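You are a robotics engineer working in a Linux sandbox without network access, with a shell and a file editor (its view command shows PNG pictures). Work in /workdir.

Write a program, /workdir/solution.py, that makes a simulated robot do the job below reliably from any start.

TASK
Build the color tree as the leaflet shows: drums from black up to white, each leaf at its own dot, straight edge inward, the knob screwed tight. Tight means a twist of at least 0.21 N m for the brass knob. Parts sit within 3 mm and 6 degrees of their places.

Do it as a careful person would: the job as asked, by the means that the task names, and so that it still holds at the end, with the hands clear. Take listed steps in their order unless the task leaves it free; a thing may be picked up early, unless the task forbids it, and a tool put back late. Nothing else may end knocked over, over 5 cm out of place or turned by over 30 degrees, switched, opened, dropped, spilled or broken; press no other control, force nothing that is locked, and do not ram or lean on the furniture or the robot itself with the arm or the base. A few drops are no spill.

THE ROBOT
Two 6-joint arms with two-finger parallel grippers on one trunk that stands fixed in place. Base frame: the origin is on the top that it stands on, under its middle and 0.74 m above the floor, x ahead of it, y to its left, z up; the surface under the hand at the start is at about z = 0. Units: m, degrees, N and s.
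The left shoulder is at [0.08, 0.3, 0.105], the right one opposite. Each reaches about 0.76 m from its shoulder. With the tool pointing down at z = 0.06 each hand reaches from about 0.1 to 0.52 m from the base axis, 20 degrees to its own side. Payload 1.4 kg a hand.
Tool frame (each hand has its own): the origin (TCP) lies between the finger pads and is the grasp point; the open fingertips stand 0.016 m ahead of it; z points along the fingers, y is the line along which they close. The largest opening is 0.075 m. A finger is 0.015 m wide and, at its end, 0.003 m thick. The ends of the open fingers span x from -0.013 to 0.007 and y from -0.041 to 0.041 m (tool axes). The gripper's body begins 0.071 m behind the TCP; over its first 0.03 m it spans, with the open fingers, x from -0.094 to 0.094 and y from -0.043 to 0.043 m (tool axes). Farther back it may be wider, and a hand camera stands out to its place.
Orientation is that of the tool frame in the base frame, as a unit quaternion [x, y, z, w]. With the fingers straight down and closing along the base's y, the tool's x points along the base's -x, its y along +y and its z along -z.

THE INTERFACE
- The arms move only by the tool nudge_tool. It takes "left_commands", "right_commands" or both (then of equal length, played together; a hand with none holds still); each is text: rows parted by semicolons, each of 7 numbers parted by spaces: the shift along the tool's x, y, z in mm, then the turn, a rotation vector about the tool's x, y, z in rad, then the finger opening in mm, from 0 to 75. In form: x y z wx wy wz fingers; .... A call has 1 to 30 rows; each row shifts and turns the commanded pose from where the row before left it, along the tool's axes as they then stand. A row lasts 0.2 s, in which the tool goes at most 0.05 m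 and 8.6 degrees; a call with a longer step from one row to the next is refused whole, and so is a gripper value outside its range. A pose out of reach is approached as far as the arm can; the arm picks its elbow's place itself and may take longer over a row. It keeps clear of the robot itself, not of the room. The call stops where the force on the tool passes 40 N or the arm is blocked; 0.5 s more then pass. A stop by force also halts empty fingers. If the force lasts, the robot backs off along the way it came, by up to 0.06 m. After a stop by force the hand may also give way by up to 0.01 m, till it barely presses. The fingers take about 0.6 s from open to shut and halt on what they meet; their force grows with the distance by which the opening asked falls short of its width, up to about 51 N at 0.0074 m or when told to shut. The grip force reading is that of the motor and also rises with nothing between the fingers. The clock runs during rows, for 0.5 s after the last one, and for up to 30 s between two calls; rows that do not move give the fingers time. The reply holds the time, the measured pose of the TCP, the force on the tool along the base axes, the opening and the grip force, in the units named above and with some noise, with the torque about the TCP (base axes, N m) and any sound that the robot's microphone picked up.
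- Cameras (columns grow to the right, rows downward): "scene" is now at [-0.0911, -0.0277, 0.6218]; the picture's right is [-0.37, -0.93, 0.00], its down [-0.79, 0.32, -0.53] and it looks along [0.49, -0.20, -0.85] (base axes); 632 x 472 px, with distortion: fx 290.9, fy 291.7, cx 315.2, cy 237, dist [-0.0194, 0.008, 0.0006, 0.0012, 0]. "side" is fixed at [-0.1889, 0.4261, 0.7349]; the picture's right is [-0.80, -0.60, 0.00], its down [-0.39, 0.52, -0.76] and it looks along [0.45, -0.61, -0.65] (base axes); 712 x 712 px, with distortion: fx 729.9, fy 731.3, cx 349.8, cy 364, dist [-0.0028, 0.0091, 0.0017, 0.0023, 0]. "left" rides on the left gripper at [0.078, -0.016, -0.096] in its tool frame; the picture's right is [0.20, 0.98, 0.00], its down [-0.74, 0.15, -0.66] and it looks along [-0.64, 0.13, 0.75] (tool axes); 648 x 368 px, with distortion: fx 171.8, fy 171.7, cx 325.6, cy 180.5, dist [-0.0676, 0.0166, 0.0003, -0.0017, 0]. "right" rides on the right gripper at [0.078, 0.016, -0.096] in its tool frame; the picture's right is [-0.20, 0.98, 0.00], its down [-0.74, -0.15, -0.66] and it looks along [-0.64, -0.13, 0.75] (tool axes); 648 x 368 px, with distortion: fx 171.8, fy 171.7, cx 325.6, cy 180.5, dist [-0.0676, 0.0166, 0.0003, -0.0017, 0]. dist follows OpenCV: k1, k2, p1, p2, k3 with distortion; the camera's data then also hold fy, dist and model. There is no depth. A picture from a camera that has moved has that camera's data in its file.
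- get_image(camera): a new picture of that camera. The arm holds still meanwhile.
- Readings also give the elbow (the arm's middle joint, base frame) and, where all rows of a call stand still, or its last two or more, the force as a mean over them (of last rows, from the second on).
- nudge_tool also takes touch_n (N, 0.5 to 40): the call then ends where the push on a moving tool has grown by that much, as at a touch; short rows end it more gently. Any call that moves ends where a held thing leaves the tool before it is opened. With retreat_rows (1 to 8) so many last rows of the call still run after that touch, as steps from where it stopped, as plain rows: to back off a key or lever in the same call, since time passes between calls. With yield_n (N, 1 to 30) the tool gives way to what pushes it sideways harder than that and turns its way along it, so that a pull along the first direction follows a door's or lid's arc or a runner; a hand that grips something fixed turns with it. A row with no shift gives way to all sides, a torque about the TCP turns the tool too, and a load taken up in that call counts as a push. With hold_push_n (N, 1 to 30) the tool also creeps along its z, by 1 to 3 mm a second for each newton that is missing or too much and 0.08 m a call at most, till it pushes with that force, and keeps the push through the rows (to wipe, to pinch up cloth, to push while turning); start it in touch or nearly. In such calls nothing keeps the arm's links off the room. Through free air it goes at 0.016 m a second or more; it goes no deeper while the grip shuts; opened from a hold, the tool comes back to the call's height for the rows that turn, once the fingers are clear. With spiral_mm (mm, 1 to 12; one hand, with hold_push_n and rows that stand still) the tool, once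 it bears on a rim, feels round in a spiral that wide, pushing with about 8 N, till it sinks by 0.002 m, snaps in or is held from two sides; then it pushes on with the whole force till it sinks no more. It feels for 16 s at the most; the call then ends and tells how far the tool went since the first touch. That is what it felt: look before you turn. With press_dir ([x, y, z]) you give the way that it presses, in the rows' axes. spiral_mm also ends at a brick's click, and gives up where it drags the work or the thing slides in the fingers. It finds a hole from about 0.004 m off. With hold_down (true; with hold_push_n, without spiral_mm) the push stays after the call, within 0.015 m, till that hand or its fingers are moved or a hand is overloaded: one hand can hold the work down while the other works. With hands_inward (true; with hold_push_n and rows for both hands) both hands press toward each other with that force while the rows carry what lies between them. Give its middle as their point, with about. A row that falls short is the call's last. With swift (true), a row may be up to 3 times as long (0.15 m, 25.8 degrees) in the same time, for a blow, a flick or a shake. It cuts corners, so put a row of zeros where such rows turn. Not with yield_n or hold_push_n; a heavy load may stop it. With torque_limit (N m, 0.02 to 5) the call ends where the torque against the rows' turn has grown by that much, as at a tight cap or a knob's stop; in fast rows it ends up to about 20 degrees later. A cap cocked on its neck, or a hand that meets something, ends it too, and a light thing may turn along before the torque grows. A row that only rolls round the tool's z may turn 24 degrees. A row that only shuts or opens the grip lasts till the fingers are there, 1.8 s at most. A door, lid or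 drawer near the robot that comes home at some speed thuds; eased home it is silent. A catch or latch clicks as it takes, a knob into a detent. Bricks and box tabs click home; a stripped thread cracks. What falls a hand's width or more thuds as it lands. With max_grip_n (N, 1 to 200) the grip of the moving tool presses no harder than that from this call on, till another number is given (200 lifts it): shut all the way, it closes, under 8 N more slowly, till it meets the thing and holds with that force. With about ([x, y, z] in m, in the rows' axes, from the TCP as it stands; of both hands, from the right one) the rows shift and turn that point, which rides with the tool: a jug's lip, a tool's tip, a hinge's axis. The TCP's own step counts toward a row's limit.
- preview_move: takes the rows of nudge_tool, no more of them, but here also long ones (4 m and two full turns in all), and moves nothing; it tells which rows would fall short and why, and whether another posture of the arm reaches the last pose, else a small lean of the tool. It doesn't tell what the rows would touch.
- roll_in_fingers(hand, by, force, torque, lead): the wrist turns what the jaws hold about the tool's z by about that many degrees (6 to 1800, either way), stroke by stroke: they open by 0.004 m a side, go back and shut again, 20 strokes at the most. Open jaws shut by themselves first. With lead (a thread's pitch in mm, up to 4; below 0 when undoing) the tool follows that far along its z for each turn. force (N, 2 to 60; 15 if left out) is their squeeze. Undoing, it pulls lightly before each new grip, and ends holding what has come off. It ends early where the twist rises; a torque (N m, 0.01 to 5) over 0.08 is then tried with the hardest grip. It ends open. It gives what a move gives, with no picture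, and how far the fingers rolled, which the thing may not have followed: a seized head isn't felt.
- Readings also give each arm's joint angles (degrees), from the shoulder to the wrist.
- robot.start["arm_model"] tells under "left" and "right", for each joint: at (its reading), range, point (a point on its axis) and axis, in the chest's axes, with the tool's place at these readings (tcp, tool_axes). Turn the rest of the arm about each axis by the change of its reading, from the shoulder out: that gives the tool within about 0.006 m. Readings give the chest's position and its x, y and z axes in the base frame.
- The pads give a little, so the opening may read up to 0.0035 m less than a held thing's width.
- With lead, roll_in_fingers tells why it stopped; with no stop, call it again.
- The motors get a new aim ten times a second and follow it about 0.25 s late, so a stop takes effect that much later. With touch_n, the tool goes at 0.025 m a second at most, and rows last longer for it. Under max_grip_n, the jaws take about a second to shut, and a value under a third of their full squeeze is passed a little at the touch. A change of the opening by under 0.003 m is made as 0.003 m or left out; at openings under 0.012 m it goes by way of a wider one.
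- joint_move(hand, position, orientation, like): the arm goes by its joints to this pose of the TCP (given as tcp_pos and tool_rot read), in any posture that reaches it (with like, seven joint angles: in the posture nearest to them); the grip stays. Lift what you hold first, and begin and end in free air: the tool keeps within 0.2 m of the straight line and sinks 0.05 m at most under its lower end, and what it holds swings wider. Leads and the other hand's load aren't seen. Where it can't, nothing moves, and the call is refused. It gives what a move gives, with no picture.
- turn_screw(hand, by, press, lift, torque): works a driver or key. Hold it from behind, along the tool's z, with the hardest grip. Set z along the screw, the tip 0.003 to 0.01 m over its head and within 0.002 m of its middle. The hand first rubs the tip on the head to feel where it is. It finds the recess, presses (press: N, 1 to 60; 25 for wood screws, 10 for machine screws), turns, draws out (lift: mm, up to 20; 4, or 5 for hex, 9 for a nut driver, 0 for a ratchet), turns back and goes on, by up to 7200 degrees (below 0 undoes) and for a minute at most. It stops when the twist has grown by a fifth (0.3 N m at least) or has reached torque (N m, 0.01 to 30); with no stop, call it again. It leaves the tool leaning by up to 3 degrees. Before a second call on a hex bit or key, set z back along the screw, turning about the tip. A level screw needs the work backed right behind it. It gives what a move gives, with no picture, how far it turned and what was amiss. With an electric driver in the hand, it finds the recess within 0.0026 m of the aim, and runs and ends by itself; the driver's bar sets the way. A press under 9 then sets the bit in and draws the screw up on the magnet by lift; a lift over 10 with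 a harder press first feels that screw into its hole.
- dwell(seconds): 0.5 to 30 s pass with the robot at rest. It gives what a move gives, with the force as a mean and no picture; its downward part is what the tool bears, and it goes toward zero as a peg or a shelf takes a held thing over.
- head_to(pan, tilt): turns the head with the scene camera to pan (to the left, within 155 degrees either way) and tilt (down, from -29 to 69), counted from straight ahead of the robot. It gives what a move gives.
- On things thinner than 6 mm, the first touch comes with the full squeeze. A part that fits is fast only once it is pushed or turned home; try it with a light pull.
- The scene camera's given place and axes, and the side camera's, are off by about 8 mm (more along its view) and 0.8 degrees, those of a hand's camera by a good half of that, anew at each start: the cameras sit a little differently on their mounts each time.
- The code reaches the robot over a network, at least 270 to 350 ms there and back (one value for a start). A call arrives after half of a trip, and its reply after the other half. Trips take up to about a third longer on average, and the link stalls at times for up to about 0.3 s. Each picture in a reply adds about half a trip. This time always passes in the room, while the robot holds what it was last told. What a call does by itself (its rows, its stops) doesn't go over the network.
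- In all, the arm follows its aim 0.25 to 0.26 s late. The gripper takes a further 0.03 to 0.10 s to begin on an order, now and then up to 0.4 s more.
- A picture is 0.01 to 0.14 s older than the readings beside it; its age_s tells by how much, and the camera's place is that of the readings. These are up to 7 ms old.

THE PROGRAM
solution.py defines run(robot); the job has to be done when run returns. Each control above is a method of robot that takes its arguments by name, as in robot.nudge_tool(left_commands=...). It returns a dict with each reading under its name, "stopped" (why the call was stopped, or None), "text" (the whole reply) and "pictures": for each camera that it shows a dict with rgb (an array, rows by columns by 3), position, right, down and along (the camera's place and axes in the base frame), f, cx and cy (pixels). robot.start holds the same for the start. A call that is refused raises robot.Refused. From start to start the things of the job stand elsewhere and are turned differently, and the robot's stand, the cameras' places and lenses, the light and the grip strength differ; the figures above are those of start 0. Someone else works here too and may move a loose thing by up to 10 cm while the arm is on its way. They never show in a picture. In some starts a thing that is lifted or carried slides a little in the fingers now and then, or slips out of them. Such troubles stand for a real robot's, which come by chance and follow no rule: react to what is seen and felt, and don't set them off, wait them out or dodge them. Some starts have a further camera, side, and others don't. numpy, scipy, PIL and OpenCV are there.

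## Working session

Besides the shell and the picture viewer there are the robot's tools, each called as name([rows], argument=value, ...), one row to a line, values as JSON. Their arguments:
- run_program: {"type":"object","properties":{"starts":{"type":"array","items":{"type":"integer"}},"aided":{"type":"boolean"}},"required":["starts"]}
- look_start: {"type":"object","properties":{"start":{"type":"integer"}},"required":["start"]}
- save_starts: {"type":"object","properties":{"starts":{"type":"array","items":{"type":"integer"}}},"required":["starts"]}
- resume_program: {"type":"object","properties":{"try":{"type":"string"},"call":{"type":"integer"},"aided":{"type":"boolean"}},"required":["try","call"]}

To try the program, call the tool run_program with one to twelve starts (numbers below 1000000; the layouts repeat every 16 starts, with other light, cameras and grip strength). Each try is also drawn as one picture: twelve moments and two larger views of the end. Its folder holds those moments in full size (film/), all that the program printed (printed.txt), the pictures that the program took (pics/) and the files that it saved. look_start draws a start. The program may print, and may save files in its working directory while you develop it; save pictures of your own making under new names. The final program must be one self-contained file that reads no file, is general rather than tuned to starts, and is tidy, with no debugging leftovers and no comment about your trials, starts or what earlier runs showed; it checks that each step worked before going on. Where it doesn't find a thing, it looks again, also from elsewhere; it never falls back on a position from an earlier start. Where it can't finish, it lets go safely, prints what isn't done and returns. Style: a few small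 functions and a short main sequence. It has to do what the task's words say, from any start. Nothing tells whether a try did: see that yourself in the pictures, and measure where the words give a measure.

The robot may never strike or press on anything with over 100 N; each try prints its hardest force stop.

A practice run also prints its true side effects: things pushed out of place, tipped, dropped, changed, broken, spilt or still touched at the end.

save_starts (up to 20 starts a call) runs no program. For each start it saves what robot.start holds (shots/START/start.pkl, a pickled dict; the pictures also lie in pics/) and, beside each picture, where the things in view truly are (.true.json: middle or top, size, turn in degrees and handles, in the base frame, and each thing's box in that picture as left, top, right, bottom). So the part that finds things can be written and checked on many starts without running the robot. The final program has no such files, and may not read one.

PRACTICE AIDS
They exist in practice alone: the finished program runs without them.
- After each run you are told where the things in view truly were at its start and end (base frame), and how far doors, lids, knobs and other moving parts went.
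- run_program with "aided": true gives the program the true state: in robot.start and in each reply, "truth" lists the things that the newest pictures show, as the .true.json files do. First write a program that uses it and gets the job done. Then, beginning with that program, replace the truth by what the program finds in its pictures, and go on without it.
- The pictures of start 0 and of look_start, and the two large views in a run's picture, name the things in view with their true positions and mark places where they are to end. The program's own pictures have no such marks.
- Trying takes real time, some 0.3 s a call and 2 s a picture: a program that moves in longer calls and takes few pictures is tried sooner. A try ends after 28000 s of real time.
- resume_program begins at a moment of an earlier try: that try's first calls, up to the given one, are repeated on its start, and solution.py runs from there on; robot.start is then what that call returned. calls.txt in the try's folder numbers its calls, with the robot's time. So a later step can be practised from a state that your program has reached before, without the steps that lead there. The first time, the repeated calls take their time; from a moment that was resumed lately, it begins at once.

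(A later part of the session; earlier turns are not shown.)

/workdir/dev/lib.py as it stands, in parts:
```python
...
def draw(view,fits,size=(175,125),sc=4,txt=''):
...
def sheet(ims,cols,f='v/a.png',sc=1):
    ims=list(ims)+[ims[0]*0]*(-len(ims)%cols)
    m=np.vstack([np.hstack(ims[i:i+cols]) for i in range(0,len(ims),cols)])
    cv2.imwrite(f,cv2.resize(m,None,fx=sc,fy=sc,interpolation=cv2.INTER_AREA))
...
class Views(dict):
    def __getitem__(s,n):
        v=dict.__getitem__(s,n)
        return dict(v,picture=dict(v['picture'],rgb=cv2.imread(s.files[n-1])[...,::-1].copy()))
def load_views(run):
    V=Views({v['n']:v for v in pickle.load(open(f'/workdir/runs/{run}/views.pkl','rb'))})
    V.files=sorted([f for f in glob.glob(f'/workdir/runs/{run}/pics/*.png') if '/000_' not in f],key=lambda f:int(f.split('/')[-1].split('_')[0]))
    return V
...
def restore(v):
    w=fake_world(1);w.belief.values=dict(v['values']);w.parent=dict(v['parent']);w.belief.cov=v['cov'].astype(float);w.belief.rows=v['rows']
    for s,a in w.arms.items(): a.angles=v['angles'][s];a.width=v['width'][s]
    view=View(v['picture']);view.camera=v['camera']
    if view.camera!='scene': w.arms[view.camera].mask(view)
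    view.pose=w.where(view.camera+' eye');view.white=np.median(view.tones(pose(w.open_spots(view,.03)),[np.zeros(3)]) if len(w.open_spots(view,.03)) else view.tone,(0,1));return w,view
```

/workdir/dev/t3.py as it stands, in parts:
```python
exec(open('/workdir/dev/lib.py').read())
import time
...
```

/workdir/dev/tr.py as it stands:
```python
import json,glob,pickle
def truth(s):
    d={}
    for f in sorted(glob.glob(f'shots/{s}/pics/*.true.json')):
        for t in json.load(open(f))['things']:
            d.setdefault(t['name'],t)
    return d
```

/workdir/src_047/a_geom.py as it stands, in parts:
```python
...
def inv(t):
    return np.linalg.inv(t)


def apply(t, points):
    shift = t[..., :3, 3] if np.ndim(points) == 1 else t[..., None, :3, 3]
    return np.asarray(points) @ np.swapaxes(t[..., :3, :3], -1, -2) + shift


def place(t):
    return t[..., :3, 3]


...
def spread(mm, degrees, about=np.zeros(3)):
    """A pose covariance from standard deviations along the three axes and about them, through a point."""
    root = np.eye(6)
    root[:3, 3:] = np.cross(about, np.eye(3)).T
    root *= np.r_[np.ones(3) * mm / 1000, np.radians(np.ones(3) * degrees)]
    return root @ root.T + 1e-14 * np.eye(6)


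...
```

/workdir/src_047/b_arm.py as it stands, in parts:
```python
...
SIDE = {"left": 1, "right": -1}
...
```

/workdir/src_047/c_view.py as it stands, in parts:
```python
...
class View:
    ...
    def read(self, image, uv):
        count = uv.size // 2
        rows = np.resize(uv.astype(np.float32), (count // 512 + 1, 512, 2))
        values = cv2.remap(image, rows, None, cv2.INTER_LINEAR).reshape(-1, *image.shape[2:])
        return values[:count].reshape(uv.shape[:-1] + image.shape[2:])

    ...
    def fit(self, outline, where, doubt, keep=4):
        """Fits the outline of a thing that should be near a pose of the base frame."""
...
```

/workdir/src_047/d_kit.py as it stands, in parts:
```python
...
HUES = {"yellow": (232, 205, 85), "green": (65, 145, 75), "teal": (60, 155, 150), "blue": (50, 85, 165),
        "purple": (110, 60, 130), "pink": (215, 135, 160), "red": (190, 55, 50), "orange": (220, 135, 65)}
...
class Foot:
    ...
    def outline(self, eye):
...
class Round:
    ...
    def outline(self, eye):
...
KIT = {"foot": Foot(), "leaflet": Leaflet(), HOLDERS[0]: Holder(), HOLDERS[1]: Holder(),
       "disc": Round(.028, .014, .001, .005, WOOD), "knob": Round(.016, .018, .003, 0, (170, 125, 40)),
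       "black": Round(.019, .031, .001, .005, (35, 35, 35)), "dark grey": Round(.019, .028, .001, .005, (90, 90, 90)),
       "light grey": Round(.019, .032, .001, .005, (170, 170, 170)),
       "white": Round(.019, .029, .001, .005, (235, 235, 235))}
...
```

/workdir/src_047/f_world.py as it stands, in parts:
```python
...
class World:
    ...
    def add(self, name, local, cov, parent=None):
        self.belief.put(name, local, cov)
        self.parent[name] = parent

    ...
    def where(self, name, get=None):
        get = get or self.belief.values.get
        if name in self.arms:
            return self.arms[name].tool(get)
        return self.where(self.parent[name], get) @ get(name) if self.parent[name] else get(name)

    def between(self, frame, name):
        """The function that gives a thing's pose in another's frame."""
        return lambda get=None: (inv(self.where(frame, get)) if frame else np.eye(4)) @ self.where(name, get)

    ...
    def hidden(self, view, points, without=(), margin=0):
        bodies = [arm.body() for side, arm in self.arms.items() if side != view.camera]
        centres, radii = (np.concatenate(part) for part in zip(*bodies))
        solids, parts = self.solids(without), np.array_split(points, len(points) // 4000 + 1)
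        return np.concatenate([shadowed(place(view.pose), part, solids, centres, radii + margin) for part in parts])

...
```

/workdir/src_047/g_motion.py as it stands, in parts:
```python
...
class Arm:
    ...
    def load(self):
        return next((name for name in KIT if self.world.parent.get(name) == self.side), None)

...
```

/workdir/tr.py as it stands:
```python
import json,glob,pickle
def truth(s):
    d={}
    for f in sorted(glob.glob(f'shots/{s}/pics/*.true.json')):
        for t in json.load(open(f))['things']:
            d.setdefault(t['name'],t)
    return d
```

```bash
cd /workdir && cp solution_047.py solution.py; L=runs/048_start168/log.txt; grep -n -A9 "\] votes \[\[" $L | cut -c1-160 | head -12; grep -n "\] next\|\] set \|\] stroke\|TROUBLE" $L | cut -c1-170 | head -40; grep -n -B22 -A8 "force on the tool passed" $L | cut -c1-210 | head -50
```

```text
71:[133s c41] votes [[ 64.   1.  15. 153.  85. 135. 117. 108.]
72- [108.   0.   0.   2.   8. 137. 219. 208.]
73- [132.  35. 131.  26.   1.   7.  79. 201.]
74- [ 48.  37. 294.  54.   0.   0.  10.  54.]
75- [122. 137.  15.   6.   0.   1.  51. 141.]
76- [ 81.   0.   1.   5.   0. 164. 237. 150.]
77- [ 62.   0.   0.   0. 155. 136. 126. 113.]
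78- [167.   2.   0.   0.   0.  23.  45. 116.]]
79-[138s c42]      left at [231. 362. 380.] err [ 1.8 -0.2 -1.3] 0.5 F [ 0.2  1.  -0.7] M [0.03, -0.02, -0.01] w 0.075 0.100
80-[138s c42] carry black 1.657 right 30 -65.990
223:[319s c120] next teal left 0
309:[424s c164] set teal 0.307 [ 0.1  0.  -0.4  0.   0.2  0. ] true [-0.3  0.2 -0.   0. ] tilt 1
310:[424s c164] next blue left -16
311:[424s c164] stroke right 20 55.257 -16.000 [254.7 -89.3   0.2  -0.    0.3   5.7]
337:[465s c177] next blue left 0
425:[574s c222] set blue 3.026 [-0.1 -0.  -0.4  2.6 -0.1 -0. ] true [-0.1 -3.4 -0.   0. ] tilt 3
426:[574s c222] next green right -136
427:[574s c222] stroke right 35 112.219 -130.000 [251.5 -93.    0.1  -0.    0.1  -9.2]
452:[619s c234] next green right 0
547:[726s c279] set green 0.707 [ 0.1 -0.1 -0.1 -0.5  0.4 -0.1] true [-0.8 -0.5 -0.   0. ] tilt 1
548:[726s c279] next purple left 28
549:[726s c279] stroke right 20 34.700 28.000 [ 243.6  -91.     0.2   -0.     0.  -137.8]
575:[760s c290] next purple left 0
621:[828s c317] next purple left 0
691:[908s c350] set purple 0.762 [ 0.  -0.1  0.1 -0.3  0.6 -0.1] true [ 0.1 -0.4 -0.  -0. ] tilt 1
692:[908s c350] next yellow left -124
693:[908s c350] stroke right 35 109.961 -124.000 [ 247.9  -91.6    0.1   -0.     0.  -109.8]
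724:[956s c363] next yellow left 0
767:[1023s c390] next yellow left 0
843:[1106s c425] set yellow 2.463 [ 0.2 -0.1 -0.1  1.9  0.4 -0.2] true [ 0.5 -2.6 -0.   0. ] tilt 2
844:[1106s c425] next orange left 0
946:[1219s c471] set orange 3.793 [ 0.1  0.1 -0.4 -2.2 -0.2  1.7] true [-0.4  2.4 -0.   0. ] tilt 3
947:[1219s c471] next pink left 76
948:[1219s c471] stroke right 20 10.816 76.000 [244.2 -89.5   0.1   0.1   0.  125.2]
981:[1259s c483] next red left 0
1081:[1364s c526] set red 0.499 [-0.   0.1  0.1  0.5 -3.   0. ] true [ 174.8 -286.6   -2.  -131. ] tilt 0
1082:[1364s c526] next pink right 128
1083:[1364s c526] stroke right 35 -16.227 128.000 [ 252.2  -88.2    0.    -0.     0.  -156.8]
1121:[1414s c540] next pink right -16
1122:[1414s c540] stroke right 20 56.528 -16.000 [248.1 -87.2   0.   -0.   -0.  -13.8]
1156:[1447s c551] next pink right 0
1225:[1529s c586] TROUBLE the foot is not where it was
1228:[1529s c587] next pink left -28
1229:[1529s c587] stroke left 30 -50.285 -28.000 [249.4 -93.2   0.1   0.    0.  -74.1]
1266:[1576s c601] next pink right 72
1267:[1576s c601] stroke left 35 -100.252 72.000 [ 247.5  -88.8    0.    -0.     0.  -102.3]
1306:[1620s c616] next pink right 0
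1375:[1670s c635] set pink 0.000 [ 0. -0.  0.  0.  0.  0.] true [-6.9 17.4 -0.  45. ] tilt 1
1449:[1717s c647] next yellow left 100
1450:[1717s c647] stroke right 20 -0.612 100.000 [242.5 -87.2   0.1  -0.    0.1 -30.9]
1191-[1505s c575] hold pink 0.003
1192-[1507s c576]      left at [350.  71. 155.] err [-0.5  0.5 -0.6] 0.1 F [-0.6  0.6  0.1] M [-0.05, 0.01, 0.03] w 0.028 0.000
1193-[1509s c577]      left at [343. 105. 184.] err [ 2.6 -0.9 -4.1] 0.5 F [0.4 0.6 0.7] M [0.0, -0.03, 0.01] w 0.028 0.100
1194-[1509s c578]   fit #436 196 l pink 0.47/59  inn [ 0.6  0.8 -0.3  0.3 -0.3 -0.2]  vs truth [133.2 185.6  19.3] [ 3.6 -2.9 88.2] tilt 1
1195-[1513s c579]      left at [233. 362. 380.] err [ 3.7  0.  -1.3] 0.7 F [ 0.6  0.7 -1.4] M [0.0, -0.02, -0.02] w 0.028 0.300
1196-[1521s c580]      right at [ 106. -110.  153.] err [-3.1  3.4  1.4] 1.1 F [-0.7 -0.6  0.2] M [-0.03, 0.03, 0.0] w 0.003 52.100
1197-[1525s c581]      right at [ 134. -129.  132.] err [-1.3  3.2  2. ] 1.0 F [-0.3 -0.7  1.9] M [0.03, 0.05, -0.01] w 0.003 51.900
1198-[1525s c582]   fit #437 197 s pink 0.30/53  inn [ 4.3 -0.1 -3.1  0.  -3.3 -0. ]  vs truth [-37.4  -2.4  49.2] [-1.   4.7  0.1] tilt 1
1199-[1525s c583]   fit #438 198 r pink 0.25/35  inn [-0.  -0.7  0.1  0.2 -0.1  0.1]  vs truth [-38.   -1.5  49.4] [-0.8  4.8  0.2] tilt 1
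1200-[1525s c584]   fit #439 199 r foot 0.27/34  inn [ 2.2  2.   0.5  0.1  0.1 -1.8]  vs truth [4.5 4.7 0. ] [ 0.1  0.2 43.6] tilt 0
1201-[1525s c584]   fit 199 r white 0.00/0
1202-[1525s c584]   fit 199 r yellow 0.00/0
1203-[1525s c584]   fit 199 r green 0.00/0
1204-[1525s c584]   fit 199 r teal 0.00/0
1205-[1525s c584]   fit #440 199 r blue 0.00/8 BAD inn [ 0.  0.  0.  0. -0.  0.]  vs truth [-13.7   6.5  -0.8] [-0.  -0.  43.6] tilt 1
1206-[1525s c584]   fit #441 199 r purple 0.11/73 BAD inn [ 1.2 -0.3 -0.7  4.1  0.7  0.3]  vs truth [-10.6  -5.9  -0.9] [ 3.7  2.6 43.9] tilt 1
1207-[1525s c584]   fit #442 199 r red 0.17/50  inn [ 0.3 -0.1  0.1 -0.6  0.2 -0.1]  vs truth [ 56.8  -0.2 -40.5] [-0.7 -1.1 43.5] tilt 4
1208-[1525s c584]   fit 199 r orange 0.00/0
1209-[1525s c584] expect foot 0.155
1210-[1525s c584] dots 7.279
1211-[1525s c584]   fit #443 199 r pink 0.18/35  inn [ 0.1 -0.4  0.1  0.1 -0.1  0.2]  vs truth [-38.   -1.8  48.9] [-0.7  4.7  0.3] tilt 1
1212-[1529s c585]      right at [ 137. -123.  135.] err [-22.8   0.2  21.4] 5.0 F [ 0.2 -0.3  1. ] M [-0.01, -0.04, -0.02] w 0.003 51.800
1213:[1529s c585]   ! right [] stopped in row 4 (right hand): the force on the tool passed its limit 
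1214-[1529s c586]   fit #444 200 r foot 0.30/34  inn [-0.2  0.5  0.9 -0.  -0.   0. ]  vs truth [2.9 4.8 0.4] [ 0.  -0.  43.6] tilt 0
1215-[1529s c586]   fit 200 r white 0.00/0
1216-[1529s c586]   fit 200 r yellow 0.00/0
1217-[1529s c586]   fit 200 r green 0.00/0
1218-[1529s c586]   fit 200 r teal 0.00/0
1219-[1529s c586]   fit #445 200 r blue 0.02/8 BAD inn [ 0.  0.  0. -0. -0.  0.]  vs truth [-14.7   6.6  -0.8] [-0.  -0.  43.6] tilt 1
1220-[1529s c586]   fit #446 200 r purple 0.13/73 BAD inn [ 0.2 -0.4 -0.9  4.5  0.9 -0. ]  vs truth [-10.6  -6.2  -1.1] [ 4.   3.  43.5] tilt 1
1221-[1529s c586]   fit #447 200 r red 0.14/61 BAD inn [-0.3  0.1 -0.4 -0.3 -0.1 -0. ]  vs truth [ 54.7  -8.1 -44.1] [-0.9 -1.2 41.5] tilt 4
```

```bash
cd /workdir && cat > /tmp/t11.py <<'E'
import glob,re,numpy as np
from scipy.optimize import linear_sum_assignment as A
H='yellow green teal blue purple pink red orange'.split();T=[H.index(h) for h in 'green red purple yellow blue pink orange teal'.split()]
out=[]
for f in sorted(glob.glob('runs/0[234]*/log.txt')):
    m=re.findall(r'votes (\[\[.*?\]\])',open(f).read(),re.S)
    if not m: continue
    V=np.array(re.findall(r'-?\d+\.',m[-1]),float).reshape(8,8);r,c=A(-V);best=V[r,c].sum();alt=[]
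    for i in range(8):
        W=V.copy();W[i,c[i]]=-999;r2,c2=A(-W);alt.append((best-W[r2,c2].sum(),[H[k][:3] for k in c[c!=c2]]))
    out.append((*min(alt),f[5:-8],list(c) in (T,T[4:]+T[:4])))
for o in sorted(out)[:14]: print(o)
print(len(out),np.percentile([o[0] for o in out],[10,50,90]))
E
python3 /tmp/t11.py
```

```text
(np.float64(0.0), ['red', 'pin'], '026_start85', False)
(np.float64(8.0), ['pin', 'red'], '026_start90', True)
(np.float64(9.0), ['red', 'pin'], '048_start168', False)
(np.float64(10.0), ['pin', 'red'], '030_start85', True)
(np.float64(12.0), ['pin', 'red'], '030_start90', True)
(np.float64(12.0), ['pin', 'red'], '032_start117', True)
(np.float64(14.0), ['pin', 'red'], '042_start146', True)
(np.float64(15.0), ['pin', 'red'], '032_start113', True)
(np.float64(20.0), ['red', 'pin'], '036_start138', True)
(np.float64(24.0), ['pin', 'red'], '025_start69', True)
(np.float64(25.0), ['gre', 'ora'], '048_start167', True)
(np.float64(25.0), ['pin', 'red'], '042_start149', True)
(np.float64(26.0), ['pin', 'red'], '025_start74', True)
(np.float64(27.0), ['pin', 'red'], '043_start149', True)
99 [ 24.8  60.  100.6]
```

```bash
cd /workdir && L=runs/048_start168/log.txt; sed -n '1082,1156p' $L | grep -v "0.00/0" | cut -c1-200 | head -64; python3 - <<'E'
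import pickle
V=pickle.load(open('/workdir/runs/048_start168/views.pkl','rb'))
print([(v['n'],v['camera'][0],v['truth']['color tree foot'][3]) for v in V if 176<=v['n']<=204 and 'color tree foot' in v['truth']])
E
```

```text
[1364s c526] next pink right 128
[1364s c526] stroke right 35 -16.227 128.000 [ 252.2  -88.2    0.    -0.     0.  -156.8]
[1371s c527]      left at [229. 364. 375.] err [-0.1  2.7 -6.7] 1.1 F [-0.3  0.7 -0.6] M [-0.02, 0.0, -0.03] w 0.020 0.000
[1376s c528]      right at [249. -94. 203.] err [ 0.3 -1.4  1.4] 0.2 F [-0.1  0.1  0.1] M [0.02, -0.02, 0.01] w 0.031 0.000
[1376s c529]   fit #391 183 r white 0.34/41  inn [-0.6 -0.1  0.2  0.1  0.   0. ]  vs truth [ 2.8  4.3 -0.5]  tilt 0
[1376s c529]   fit #392 183 r yellow 0.10/39 BAD inn [ 0.1 -0.7  0.1 -0.   0.  -0.2]  vs truth [ 3.6  1.6 -0.3] [0.7 0.1 0.9] tilt 3
[1376s c529]   fit #393 183 r green 0.36/35  inn [-0.4 -0.5 -0.1  0.  -0.  -0.3]  vs truth [ 1.9  4.4 -0.3] [-0.  -0.3  1. ] tilt 1
[1376s c529]   fit #394 183 r teal 0.45/21  inn [-0.1 -0.1 -0.1  0.1  0.1 -0. ]  vs truth [ 1.6  4.3 -1. ] [-0.1 -0.   1.1] tilt 1
[1376s c529]   fit #395 183 r purple 0.28/37  inn [ 0.1  0.3  0.1  0.  -0.   0.1]  vs truth [ 1.7  4.1 -0.2] [0.2 0.3 1.3] tilt 1
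[1376s c529]   fit #396 183 r red 0.31/32  inn [ 1.3  0.7 -0.8 -1.2  2.1 -0.1]  vs truth [-199.7 -264.6    1.5] [  0.8  -1.3 132.1] tilt 0
[1376s c529]   fit #397 183 r orange 0.08/35 BAD inn [-0.   0.5  0.1 -0.5 -0.1  0.1]  vs truth [3.  6.9 0. ] [-3.3 -0.7  2. ] tilt 3
[1376s c529] expect foot 0.261
[1376s c529] dots 0.000
[1380s c530]      right at [249. -89. 173.] err [0.6 2.3 1.6] 0.5 F [-0.5  0.3  0.5] M [0.03, 0.02, 0.0] w 0.031 0.100
[1383s c531]      right at [247. -92. 170.] err [-1.1 -0.3 -1.2] 0.3 F [ 0.2 -0.6  0.2] M [0.01, 0.02, -0.01] w 0.031 0.000
[1385s c532]      right at [248. -92. 170.] err [-0.   0.1 -0.4] 0.1 F [-0.1 -0.1 -0.7] M [0.13, -0.11, 0.0] w 0.007 51.900
[1390s c533]      right at [247. -89. 178.] err [-19.1  -1.1 -36.9] 9.6 F [ -0.5  -2.3 -16.7] M [0.04, 0.05, 0.01] w 0.007 52.000
[1390s c533] lift 14.161 [-1.1  2.8  6.6]
[1393s c534]      right at [248. -89. 180.] err [-19.4  -1.4 -38.1] 10.1 F [  0.    0.3 -16.8] M [0.07, 0.09, -0.03] w 0.007 51.700
[1393s c534] lift 15.173 [-0.2  2.6  7.9]
[1400s c535]      right at [250. -99. 181.] err [-20.2 -25.4 -46.1] 13.1 F [ -3.   -0.1 -16.3] M [-0.1, 0.03, -0.13] w 0.007 52.200
[1404s c536]      right at [ 252. -100.  182.] err [ -5.7 -20.  -31.5] 9.8 F [ -0.2  -0.1 -12.6] M [-0.08, -0.06, -0.02] w 0.007 52.600
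[1410s c537]      right at [ 251. -100.  181.] err [-4.5 -0.3 11.8] 1.3 F [ 0.  -1.   6.9] M [-0.05, 0.09, 0.01] w 0.007 51.500
[1412s c538]      right at [ 251. -101.  181.] err [-4.3 -0.8 12.2] 1.5 F [-0.1 -0.1  0.2] M [0.0, 0.02, 0.02] w 0.030 0.000
[1414s c539]      right at [ 251. -100.  211.] err [ 0.1  0.9 -0.1] 0.5 F [-1.   0.2 -1.9] M [-0.01, -0.03, -0.02] w 0.030 0.000
[1414s c540]   fit #398 184 r white 0.55/44  inn [-2.2  1.6  0.3  0.2  0.   0.1]  vs truth [ 2.3  4.6 -0.4]  tilt 0
[1414s c540]   fit #399 184 r yellow 0.09/41 BAD inn [ 0.5  2.2  0.  -1.1  0.6  4.9]  vs truth [12.5 16.5 -0.4] [-0.5  0.5 32.9] tilt 2
[1414s c540]   fit #400 184 r green 0.07/36 BAD inn [-0.3  5.3 -0.1 -0.5 -0.5 11.5]  vs truth [-0.1 21.5 -0.4] [-0.4 -1.  39.8] tilt 1
[1414s c540]   fit #401 184 r teal 0.06/21 BAD inn [ 0.  -2.4 -0.   0.6  0.1 -5.4]  vs truth [-4.9 11.3 -0.9] [ 0.4  0.1 22.8] tilt 1
[1414s c540]   fit #402 184 r blue 0.00/8 BAD inn [-0. -0. -0.  0. -0. -0.]  vs truth [-9.2  4.4 -0.8] [-0.1  0.  28.2] tilt 1
[1414s c540]   fit #403 184 r purple 0.05/41 BAD inn [-0.  -2.5  0.   0.   0.  -5.9]  vs truth [-3.5 -1.8 -0.3] [ 0.1  0.4 22.4] tilt 1
[1414s c540]   fit #404 184 r red 0.26/33  inn [-0.7  7.1 -0.   0.8 -0.2 15.7]  vs truth [-197.9 -311.7    2. ] [ -1.   -1.3 -84.1] tilt 0
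[1414s c540]   fit #405 184 r orange 0.29/34  inn [-0.9 -1.   0.1  3.  -0.6  0.1]  vs truth [18.3  8.4  0.1] [ 0.7 -1.  44.3] tilt 1
[1414s c540] expect foot 0.200
[1414s c540] dots 0.799
[1414s c540] turned 128.000 15.173 [-6.1  2.4 -0. ] -13.757 [0.246, -0.092, 0.087, -57.0, 0]
[1414s c540] next pink right -16
[1414s c540] stroke right 20 56.528 -16.000 [248.1 -87.2   0.   -0.   -0.  -13.8]
[1417s c541]      left at [229. 363. 378.] err [-0.6  1.6 -3.1] 0.7 F [-0.3  0.7 -0.4] M [0.02, -0.02, -0.03] w 0.020 0.100
[1422s c542]      right at [247. -94. 202.] err [-0.3  1.7  0.9] 0.2 F [ 0.  -0.8  0.2] M [-0.01, 0.02, -0.01] w 0.030 0.000
[1422s c543]   fit #406 185 r foot 0.18/23  inn [-0.3 -2.  -0.1 -0.1 -0.   1.6]  vs truth [ 1.4  2.9 -0.6] [-0.1 -0.  44.8] tilt 0
[1422s c543]   fit #407 185 r white 0.41/54  inn [ 0.5 -0.1  0.6  0.2 -0.1  0. ]  vs truth [ 2.2  3.6 -0.1]  tilt 0
[1422s c543]   fit #408 185 r yellow 0.13/31 BAD inn [-0.1 -0.  -0.2  0.8 -0.2  0.1]  vs truth [12.3 20.4 -0.6] [ 1.5  0.4 44.7] tilt 2
[1422s c543]   fit #409 185 r green 0.21/31  inn [0.2 0.3 0.1 0.  0.  0.2]  vs truth [-2.1 22.3 -0.1] [ 0.1 -0.3 45. ] tilt 1
[1422s c543]   fit #410 185 r teal 0.18/22  inn [0.2 0.  0.2 0.8 0.1 0.1]  vs truth [-14.3  14.2  -0.7] [ 0.6  0.3 45. ] tilt 1
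[1422s c543]   fit #411 185 r blue 0.06/55 BAD inn [-0.7 -0.2  0.1  1.  -0.6 -0.1]  vs truth [-15.8   0.4  -0.8] [ 1.2 -0.1 44.8] tilt 1
[1422s c543]   fit #412 185 r purple 0.08/72 BAD inn [ 0.3  0.3 -0.1 -0.6  0.3  0. ]  vs truth [ -8.3 -11.3  -0.4] [-0.6  0.4 45. ] tilt 1
[1422s c543]   fit #413 185 r red 0.20/52  inn [-0.4 -0.1  0.2 -0.6  0.7  0.2]  vs truth [-198.5 -311.4    2.3] [ -1.   -0.1 -83. ] tilt 0
[1422s c543]   fit #414 185 r orange 0.17/45  inn [ 0.7 -0.4  0.2  0.3  0.9 -0.3]  vs truth [19.   6.9  0.2] [ 0.5  0.3 45.6] tilt 1
[1422s c543] expect foot 0.176
[1422s c543] dots 0.640
[1426s c544]      right at [246. -97. 171.] err [-0.2  0.2 -0.2] 0.1 F [ 0.1 -0.5  0.2] M [-0.04, 0.0, 0.0] w 0.030 0.000
[1428s c545]      right at [247. -98. 171.] err [ 0.9 -0.5  0. ] 0.3 F [ 0.6  0.3 -0.7] M [0.13, 0.25, 0.03] w 0.008 51.900
[1433s c546]      right at [247. -97. 180.] err [-13.7 -16.  -35.6] 10.2 F [  0.   -0.3 -16.6] M [-0.03, 0.03, 0.01] w 0.008 51.800
[1433s c546] lift 15.173 [0.1 0.4 8.8]
[1438s c547]      right at [252. -97. 179.] err [-15.4 -15.1 -37.1] 10.3 F [  0.1   0.5 -18. ] M [0.0, 0.02, 0.01] w 0.008 52.300
[1443s c548]      right at [ 247. -103.  172.] err [-5.  -5.2  0.3] 1.2 F [-0.9 -0.5  0.7] M [0.05, 0.06, 0.02] w 0.008 51.800
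[1446s c549]      right at [ 247. -103.  172.] err [-5.4 -5.2  0.3] 1.3 F [ 0.3 -0.1 -0.1] M [0.0, 0.02, 0.03] w 0.030 0.100
[1447s c550]      right at [ 246. -103.  202.] err [-0.7 -0.6 -0. ] 0.5 F [-1.6 -1.3 -1.8] M [0.04, 0.0, 0.01] w 0.030 0.100
[1447s c551]   fit #415 186 r foot 0.21/25  inn [-1.8  0.5  0.   0.   0.   0.7]  vs truth [ 1.7  4.3 -0.5] [-0.   0.  45.6] tilt 0
[1447s c551]   fit #416 186 r white 0.34/53  inn [-0.2 -0.4  0.3  0.4  0.1 -0.2]  vs truth [ 1.7  4.  -0.3]  tilt 0
[1447s c551]   fit #417 186 r yellow 0.11/32 BAD inn [ 0.  -0.  -0.1  1.2 -0.1  0.1]  vs truth [16.6 17.  -0.5] [ 1.9  0.8 45.3] tilt 2
[1447s c551]   fit #418 186 r green 0.29/33  inn [0.2 0.2 0.1 0.7 0.1 0.2]  vs truth [ 3.8 23.  -0.1] [ 0.6  0.  45.7] tilt 1
[1447s c551]   fit #419 186 r teal 0.24/21  inn [ 0.2 -0.   0.2  0.2  0.1  0. ]  vs truth [-10.5  18.7  -0.7] [ 0.6  0.3 45.5] tilt 1
[(176, 'r', -158.0), (177, 's', -158.0), (178, 'l', -158.0), (179, 'l', -158.0), (180, 'l', -158.0), (181, 'l', -158.0), (182, 'l', -158.0), (183, 'r', -158.0), (184, 'r', -57.0), (185, 'r', -57.0), (186, 'r', -73.0), (187, 'l', -73.0), (188, 'l', -73.0), (189, 'l', -73.0), (190, 's', -73.0), (191, 'l', -73.0), (192, 'r', -73.0), (193, 'r', -73.0), (194, 'r', -73.0), (195, 'r', -73.0), (196, 'l', -73.0), (197, 's', -73.0), (198, 'r', -73.0), (199, 'r', -73.0), (200, 'r', -73.0), (201, 'r', -73.0), (202, 'l', -73.0), (203, 'l', -102.0), (204, 'l', -102.0)]
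```

```bash
cd /workdir && cat > /tmp/t12.py <<'E'
exec(open('/workdir/dev/lib.py').read())
note=say=debug_fit=debug_look=lambda *a,**k:None
np.set_printoptions(formatter={'float':lambda x:f'{x:4.0f}'})
for run in sys.argv[1:]:
    V=load_views(run);ims=[];seen=set();o=run+' '+' '.join(h[:4] for h in HUES)
    for n in sorted(V.keys()):
        v=dict.__getitem__(V,n);held=[h for h in HUES if v['parent'].get(h) in SIDE]
        if v['camera']!='scene' or not held or held[0] in seen: continue
        h=held[0];seen.add(h);row=[]
        for k in (0,2):
            w,view=restore(V[n+k]);where=w.where(h)
            doubt=2*(w.belief.doubt(w.between(view.camera+' eye',h))+spread(.6,.4));fits=[]
            for g in HUES:
                O=KIT[g].outline(apply(inv(where),place(view.pose)));O=O[~w.hidden(view,apply(where,O[:,:3]),[h])]
                fits.append(view.fit(O,where,doubt,2))
            row.append(np.array([100*f.match for f in fits]));row.append(fits[0].count)
            ims.append(draw(view,[fits[list(HUES).index(h)]],(160,150),1,f'{n+k} {h}') if k==0 else cv2.resize(draw(view,[fits[list(HUES).index(h)]],(240,225),1,f'{n+k} {h}'),(160,150)))
        o+=f'\n {h:7s} scene {row[0]} /{row[1]} {list(HUES)[row[0].argmax()][:3]}  peer {row[2]} /{row[3]} {list(HUES)[row[2].argmax()][:3]}'
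    print(o);sheet(ims,8,f'v/{run[-3:]}.png')
E
(python3 /tmp/t12.py 048_start168 048_start167 & python3 /tmp/t12.py 048_start172 048_start174; wait) 2>&1 | head -50; python3 -c "
import cv2,numpy as np
cv2.imwrite('v/a.png',np.vstack([cv2.imread(f'v/{n}.png') for n in (168,167,172)]))"
```

```text
048_start172 yell gree teal blue purp pink red oran
 green   scene [  17   44   45   31   16   22   15   16] /74 tea  peer [  22   45   37   18   18   17   17   17] /65 gre
 teal    scene [  13   35   46   33   19   14   15   14] /75 tea  peer [  14   36   46   32   18   12   15    8] /64 tea
 blue    scene [  19   18   34   43   29   16   14   12] /74 blu  peer [  10   12   23   48   31   16   16   11] /65 blu
 yellow  scene [  37   21   17   17   17   24   24   26] /76 yel  peer [  32   15   14   14   14   24   27   28] /67 yel
 purple  scene [  11   14   22   39   47   16   15   12] /69 pur  peer [  15   14   18   24   51   27   25   14] /65 pur
 pink    scene [  19   13   14   13   20   40   20   22] /75 pin  peer [  16   13   16   18   27   32   22   20] /65 pin
 red     scene [  26   16   15   19   36   30   46   34] /75 red  peer [  28   15   13   18   37   30   52   34] /66 red
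 orange  scene [  30   15   15   16   17   32   32   44] /77 ora  peer [  33   18   14   13   14   28   30   36] /65 ora
048_start174 yell gree teal blue purp pink red oran
 blue    scene [  15   23   30   43   32   18   21   18] /73 blu  peer [  10   12   25   41   18   11   14   12] /65 blu
 teal    scene [  12   39   52   36   18   19   17    9] /76 tea  peer [  13   37   51   33   17   14   13   13] /64 tea
 green   scene [  21   54   48   19   16   19   15   16] /74 gre  peer [  25   24   23   18   18   24   15   27] /65 ora
 yellow  scene [  53   19   21   18   17   30   27   31] /74 yel  peer [  37   15   14   15   13   26   23   28] /67 yel
 purple  scene [  12   14   19   35   53   15   19   13] /77 pur  peer [  10   12   15   23   43   16   14   11] /64 pur
 pink    scene [  25   15   16   15   25   44   25   29] /75 pin  peer [  14   12   15   18   17   26   14   11] /65 pin
 red     scene [  30   13   17   16   41   33   58   40] /73 red  peer [  20   17   15   17   27   19   32   21] /64 red
 orange  scene [  35    9   10   10   11   35   36   51] /69 ora  peer [  26    9   14   10   13   27   26   37] /65 ora
048_start168 yell gree teal blue purp pink red oran
 teal    scene [  13   37   49   37   16   14   15   13] /75 tea  peer [  19   39   52   31   21   17   18   16] /64 tea
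 blue    scene [  10   17   33   42   26   13   13   15] /77 blu  peer [  15   13   36   48   24   13   15   13] /64 blu
 green   scene [  16   48   42   22   14   14   14   13] /76 gre  peer [   9   30   26    8   10    8   10    5] /64 gre
 purple  scene [  16   20   18   27   47   29   27   15] /78 pur  peer [   7   10   10   15   39   17   17    8] /73 pur
 yellow  scene [  49   26   19   16   18   28   32   37] /78 yel  peer [  32   11   12   11   11   19   18   19] /69 yel
 orange  scene [  33   17   21   17   15   33   35   47] /74 ora  peer [  33   16   15   14   17   31   34   41] /65 ora
 red     scene [  21   13   15   14   18   34   20   26] /75 pin  peer [  22   16   20   19   21   25   23   23] /65 pin
 pink    scene [  21   12   13   14   40   25   57   35] /74 red  peer [  20   10    8   14   32   24   40   26] /65 red
048_start167 yell gree teal blue purp pink red oran
 teal    scene [  14   36   46   33   18   15   15   14] /77 tea  peer [  16   37   48   29   18   15   15   13] /64 tea
 green   scene [  16   40   38   28   18   19   15   15] /73 gre  peer [  21   46   37   23   18   17   16   19] /64 gre
 blue    scene [  13   16   30   43   22   15   15   14] /73 blu  peer [  13   18   35   44   33   17   17   13] /66 blu
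 purple  scene [  18   18   23   23   36   22   21   16] /74 pur  peer [  14   15   16   17   50   25   27   13] /64 pur
 yellow  scene [  34   19   20   17   17   24   24   30] /74 yel  peer [  40   20   20   15   16   23   26   29] /68 yel
 red     scene [  26   18   20   18   32   27   45   34] /74 red  peer [  30   14   12   16   33   31   52   34] /64 red
 orange  scene [  28   13   10   11   14   29   30   51] /75 ora  peer [  33   18   16   15   18   28   31   43] /65 ora
 pink    scene [  15   14   14   13   21   33   20   19] /75 pin  peer [  23   15   17   17   20   27   26   24] /66 pin
```

View /workdir/v/a.png

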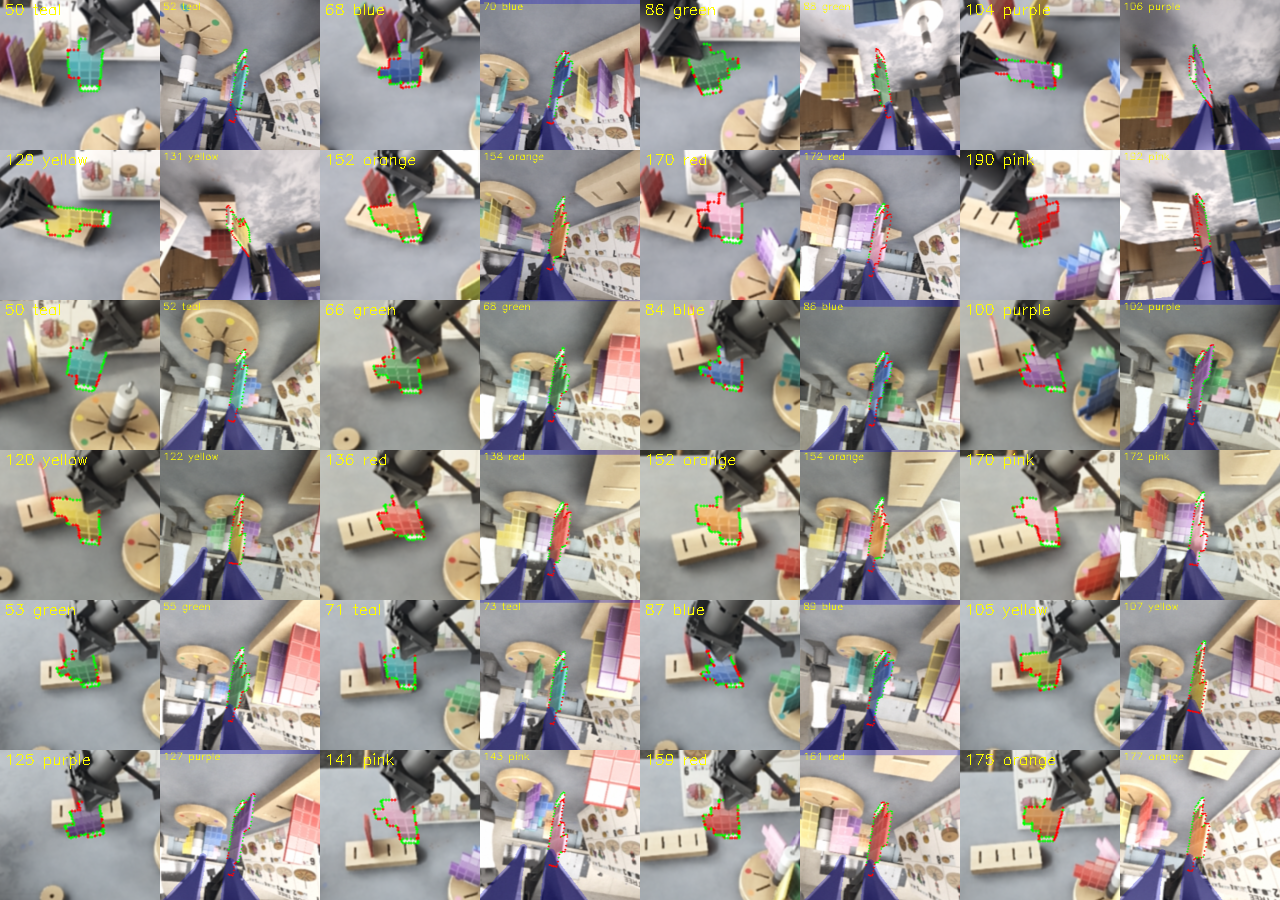

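```bash
cd /workdir && ls src && wc -l src/* && cat src/h3_hand.py
```

```text
a_geom.py
b_arm.py
c_view.py
d_kit.py
e_belief.py
f_world.py
g_motion.py
h1_find.py
h2_look.py
h3_hand.py
i_rounds.py
j_leaves.py
z_main.py
   134 src/a_geom.py
    93 src/b_arm.py
   183 src/c_view.py
   184 src/d_kit.py
    57 src/e_belief.py
   168 src/f_world.py
   287 src/g_motion.py
   216 src/h1_find.py
   118 src/h2_look.py
   121 src/h3_hand.py
   316 src/i_rounds.py
   283 src/j_leaves.py
   124 src/z_main.py
  2284 total
# ---------------------------------------------------------------- handing things over

LETTING_GO = .025


def holder_of(world, name):
    return world.arms.get(world.parent[name])


def close_in(arm, name, local, ways):
    """Comes to a grip on a thing in steps, with a look before and after each."""
    world = arm.world
    for way in [*ways, None]:
        view = world.look(arm.side)
        if holder_of(world, name):
            world.sight(view, name)
        else:
            world.expect(view, world.parent[name] or name)
        if way is not None:
            arm.go(backed(world.where(name) @ local, way))
    note("grip", name, mm(inv(world.where(name) @ local) @ arm.tool()))  #DBG
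    arm.reach(world.where(name) @ local)


def peering(arm, grips):
    """Tool poses behind and beside grips on a thing, from which the hand's camera sees its face."""
    return grips @ pose((0, -.04 * SIDE[arm.side], -.085))


def meeting_places(giver, name, held, width, grip):
    """Poses of a thing in free air at which the giver's grip on it and the other hand's both suit, the best first."""
    taker, uniform, count = giver.other, giver.world.chance.uniform, 50000
    spots = np.c_[uniform(.12, .38, count), uniform(-.2, .2, count), uniform(.1, .34, count)]
    rolls = flat(0, 0, uniform(-110, 110, count) * (width > TAB_WIDTH / 2))
    poses = tool(spots, uniform(-120, 120, count), uniform(10, 105, count)) @ rolls @ inv(grip)
    poses = poses[np.minimum(slack(giver.solve(poses @ held)), slack(taker.solve(poses @ grip))) > 12][:600]
    giving, taking, load = poses @ held, poses @ grip, carried(name, inv(held))
    ease = np.min([giver.ease(giving, width, [name], load), taker.ease(taking, 0, [name], carried(name, inv(grip))),
                   giver.ease(backed(giving, .05), width + LETTING_GO, [name], NO_BALLS),
                   taker.ease(backed(taking, .085), KIT[name].opening, [name], NO_BALLS),
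                   taker.ease(peering(taker, taking), KIT[name].opening, [name], NO_BALLS)], 0)
    between = ball_gap(*giver.body(giver.solve(giving), width), *taker.body(taker.solve(taking), KIT[name].opening))
    gaps = giver.clearance(giver.solve(giving), width, load, [name], REST)
    score = ease + 20 * np.minimum(gaps, .04) + 2 * place(taking) @ (X - Z)
    fine = (ease > .3) & (between > .002)
    note("meeting", fine.sum(), ease[fine].max(initial=0), between[fine].min(initial=9))  #DBG
    return poses[fine][np.argsort(-score[fine])]


def resight(arm, name):
    """Looks how the thing lies in the hand now, for it may have slid."""
    arm.allow_slide(2.5)
    for camera in ("scene", arm.side):
        arm.world.sight(arm.world.look(camera), name, .2)


def hand_over(giver, name, local):
    world, taker, held = giver.world, giver.other, inv(giver.world.belief.values[name])
    taker.rest()
    places = meeting_places(giver, name, held, giver.width, local)
    if not len(places):
        raise Trouble("no place for the hands to meet")
    giver.travel(places[0] @ held)
    resight(giver, name)
    taker.opening = KIT[name].opening
    taker.travel(peering(taker, world.where(name) @ local))
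    world.belief.loosen(taker.side, spread(2, .3))
    giver.allow_slide(1)
    close_in(taker, name, local, (.085, .03, 0))
    taker.take_hold(name, KIT[name].span)
    giver.grip(giver.width + LETTING_GO)
    giver.go(backed(giver.tool(), .05), settle=False)
    world.sight(world.look(giver.side), name)
    giver.rest()


def best_handover(giver, name, held, width):
    """The grip for the other hand that leaves the most places to meet at, and their number."""
    grips = [opposite_grip(held)] if name in HUES else end_grips(name, held)
    counts = [len(meeting_places(giver, name, held, width, grip)) for grip in grips]
    return grips[np.argmax(counts)], max(counts)


def relay(giver, name):
    hand_over(giver, name, best_handover(giver, name, inv(giver.world.belief.values[name]), giver.width)[0])


def gathering_plans(world, name, where):
    """The grips on a lying thing as (score, arm, grip, width, middle), also those that the robot may not allow."""
    grips = edge_grips(name, where) if name in HUES else side_grips(name)
    for arm, (liking, grip, width, middle) in itertools.product(world.arms.values(), grips):
        ends = np.array([where @ grip, backed(where @ grip, .07)])
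        with world.daring():
            possible = arm.ease(ends, width + LETTING_GO, [name], NO_BALLS).min() > 0
        if possible:
            yield min(*arm.ease(ends, width + LETTING_GO, [name], NO_BALLS), .6) + liking, arm, grip, width, middle


def gathering_grip(world, name):
    """The best arm and grip for a lying thing; a leaf has to be handed over from it."""
    where = world.where(name)
    for _, arm, grip, width, middle in sorted(gathering_plans(world, name, where), key=lambda plan: -plan[0]):
        arm.opening = min(width + LETTING_GO, .075)
        if (name in DRUMS or best_handover(arm, name, grip, width)[1] > 1) and arm.may_approach(where @ grip, .07):
            return arm, grip, width, middle
    raise Trouble("no arm reaches the " + title(name))


def gather(world, name):
    """Picks up a thing that has fallen over; for a leaf, the fingertips rest on the table."""
    arm, grip, width, middle = gathering_grip(world, name)
    say("gather", name, arm.side, middle[2], mm(world.where(name) @ grip)[:3], 180 - tilt(world.where(name) @ grip))  #DBG
    arm.travel(backed(world.where(name) @ grip, .07))
    close_in(arm, name, backed(grip, .015), (.02, 0))
    arm.go(backed(world.where(name) @ grip, -.006), settle=False, step=.004)
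    arm.take_hold(name, width, middle)
    arm.go(raised(arm.tool(), .06), settle=False, step=.008)
    resight(arm, name)
    return arm
```

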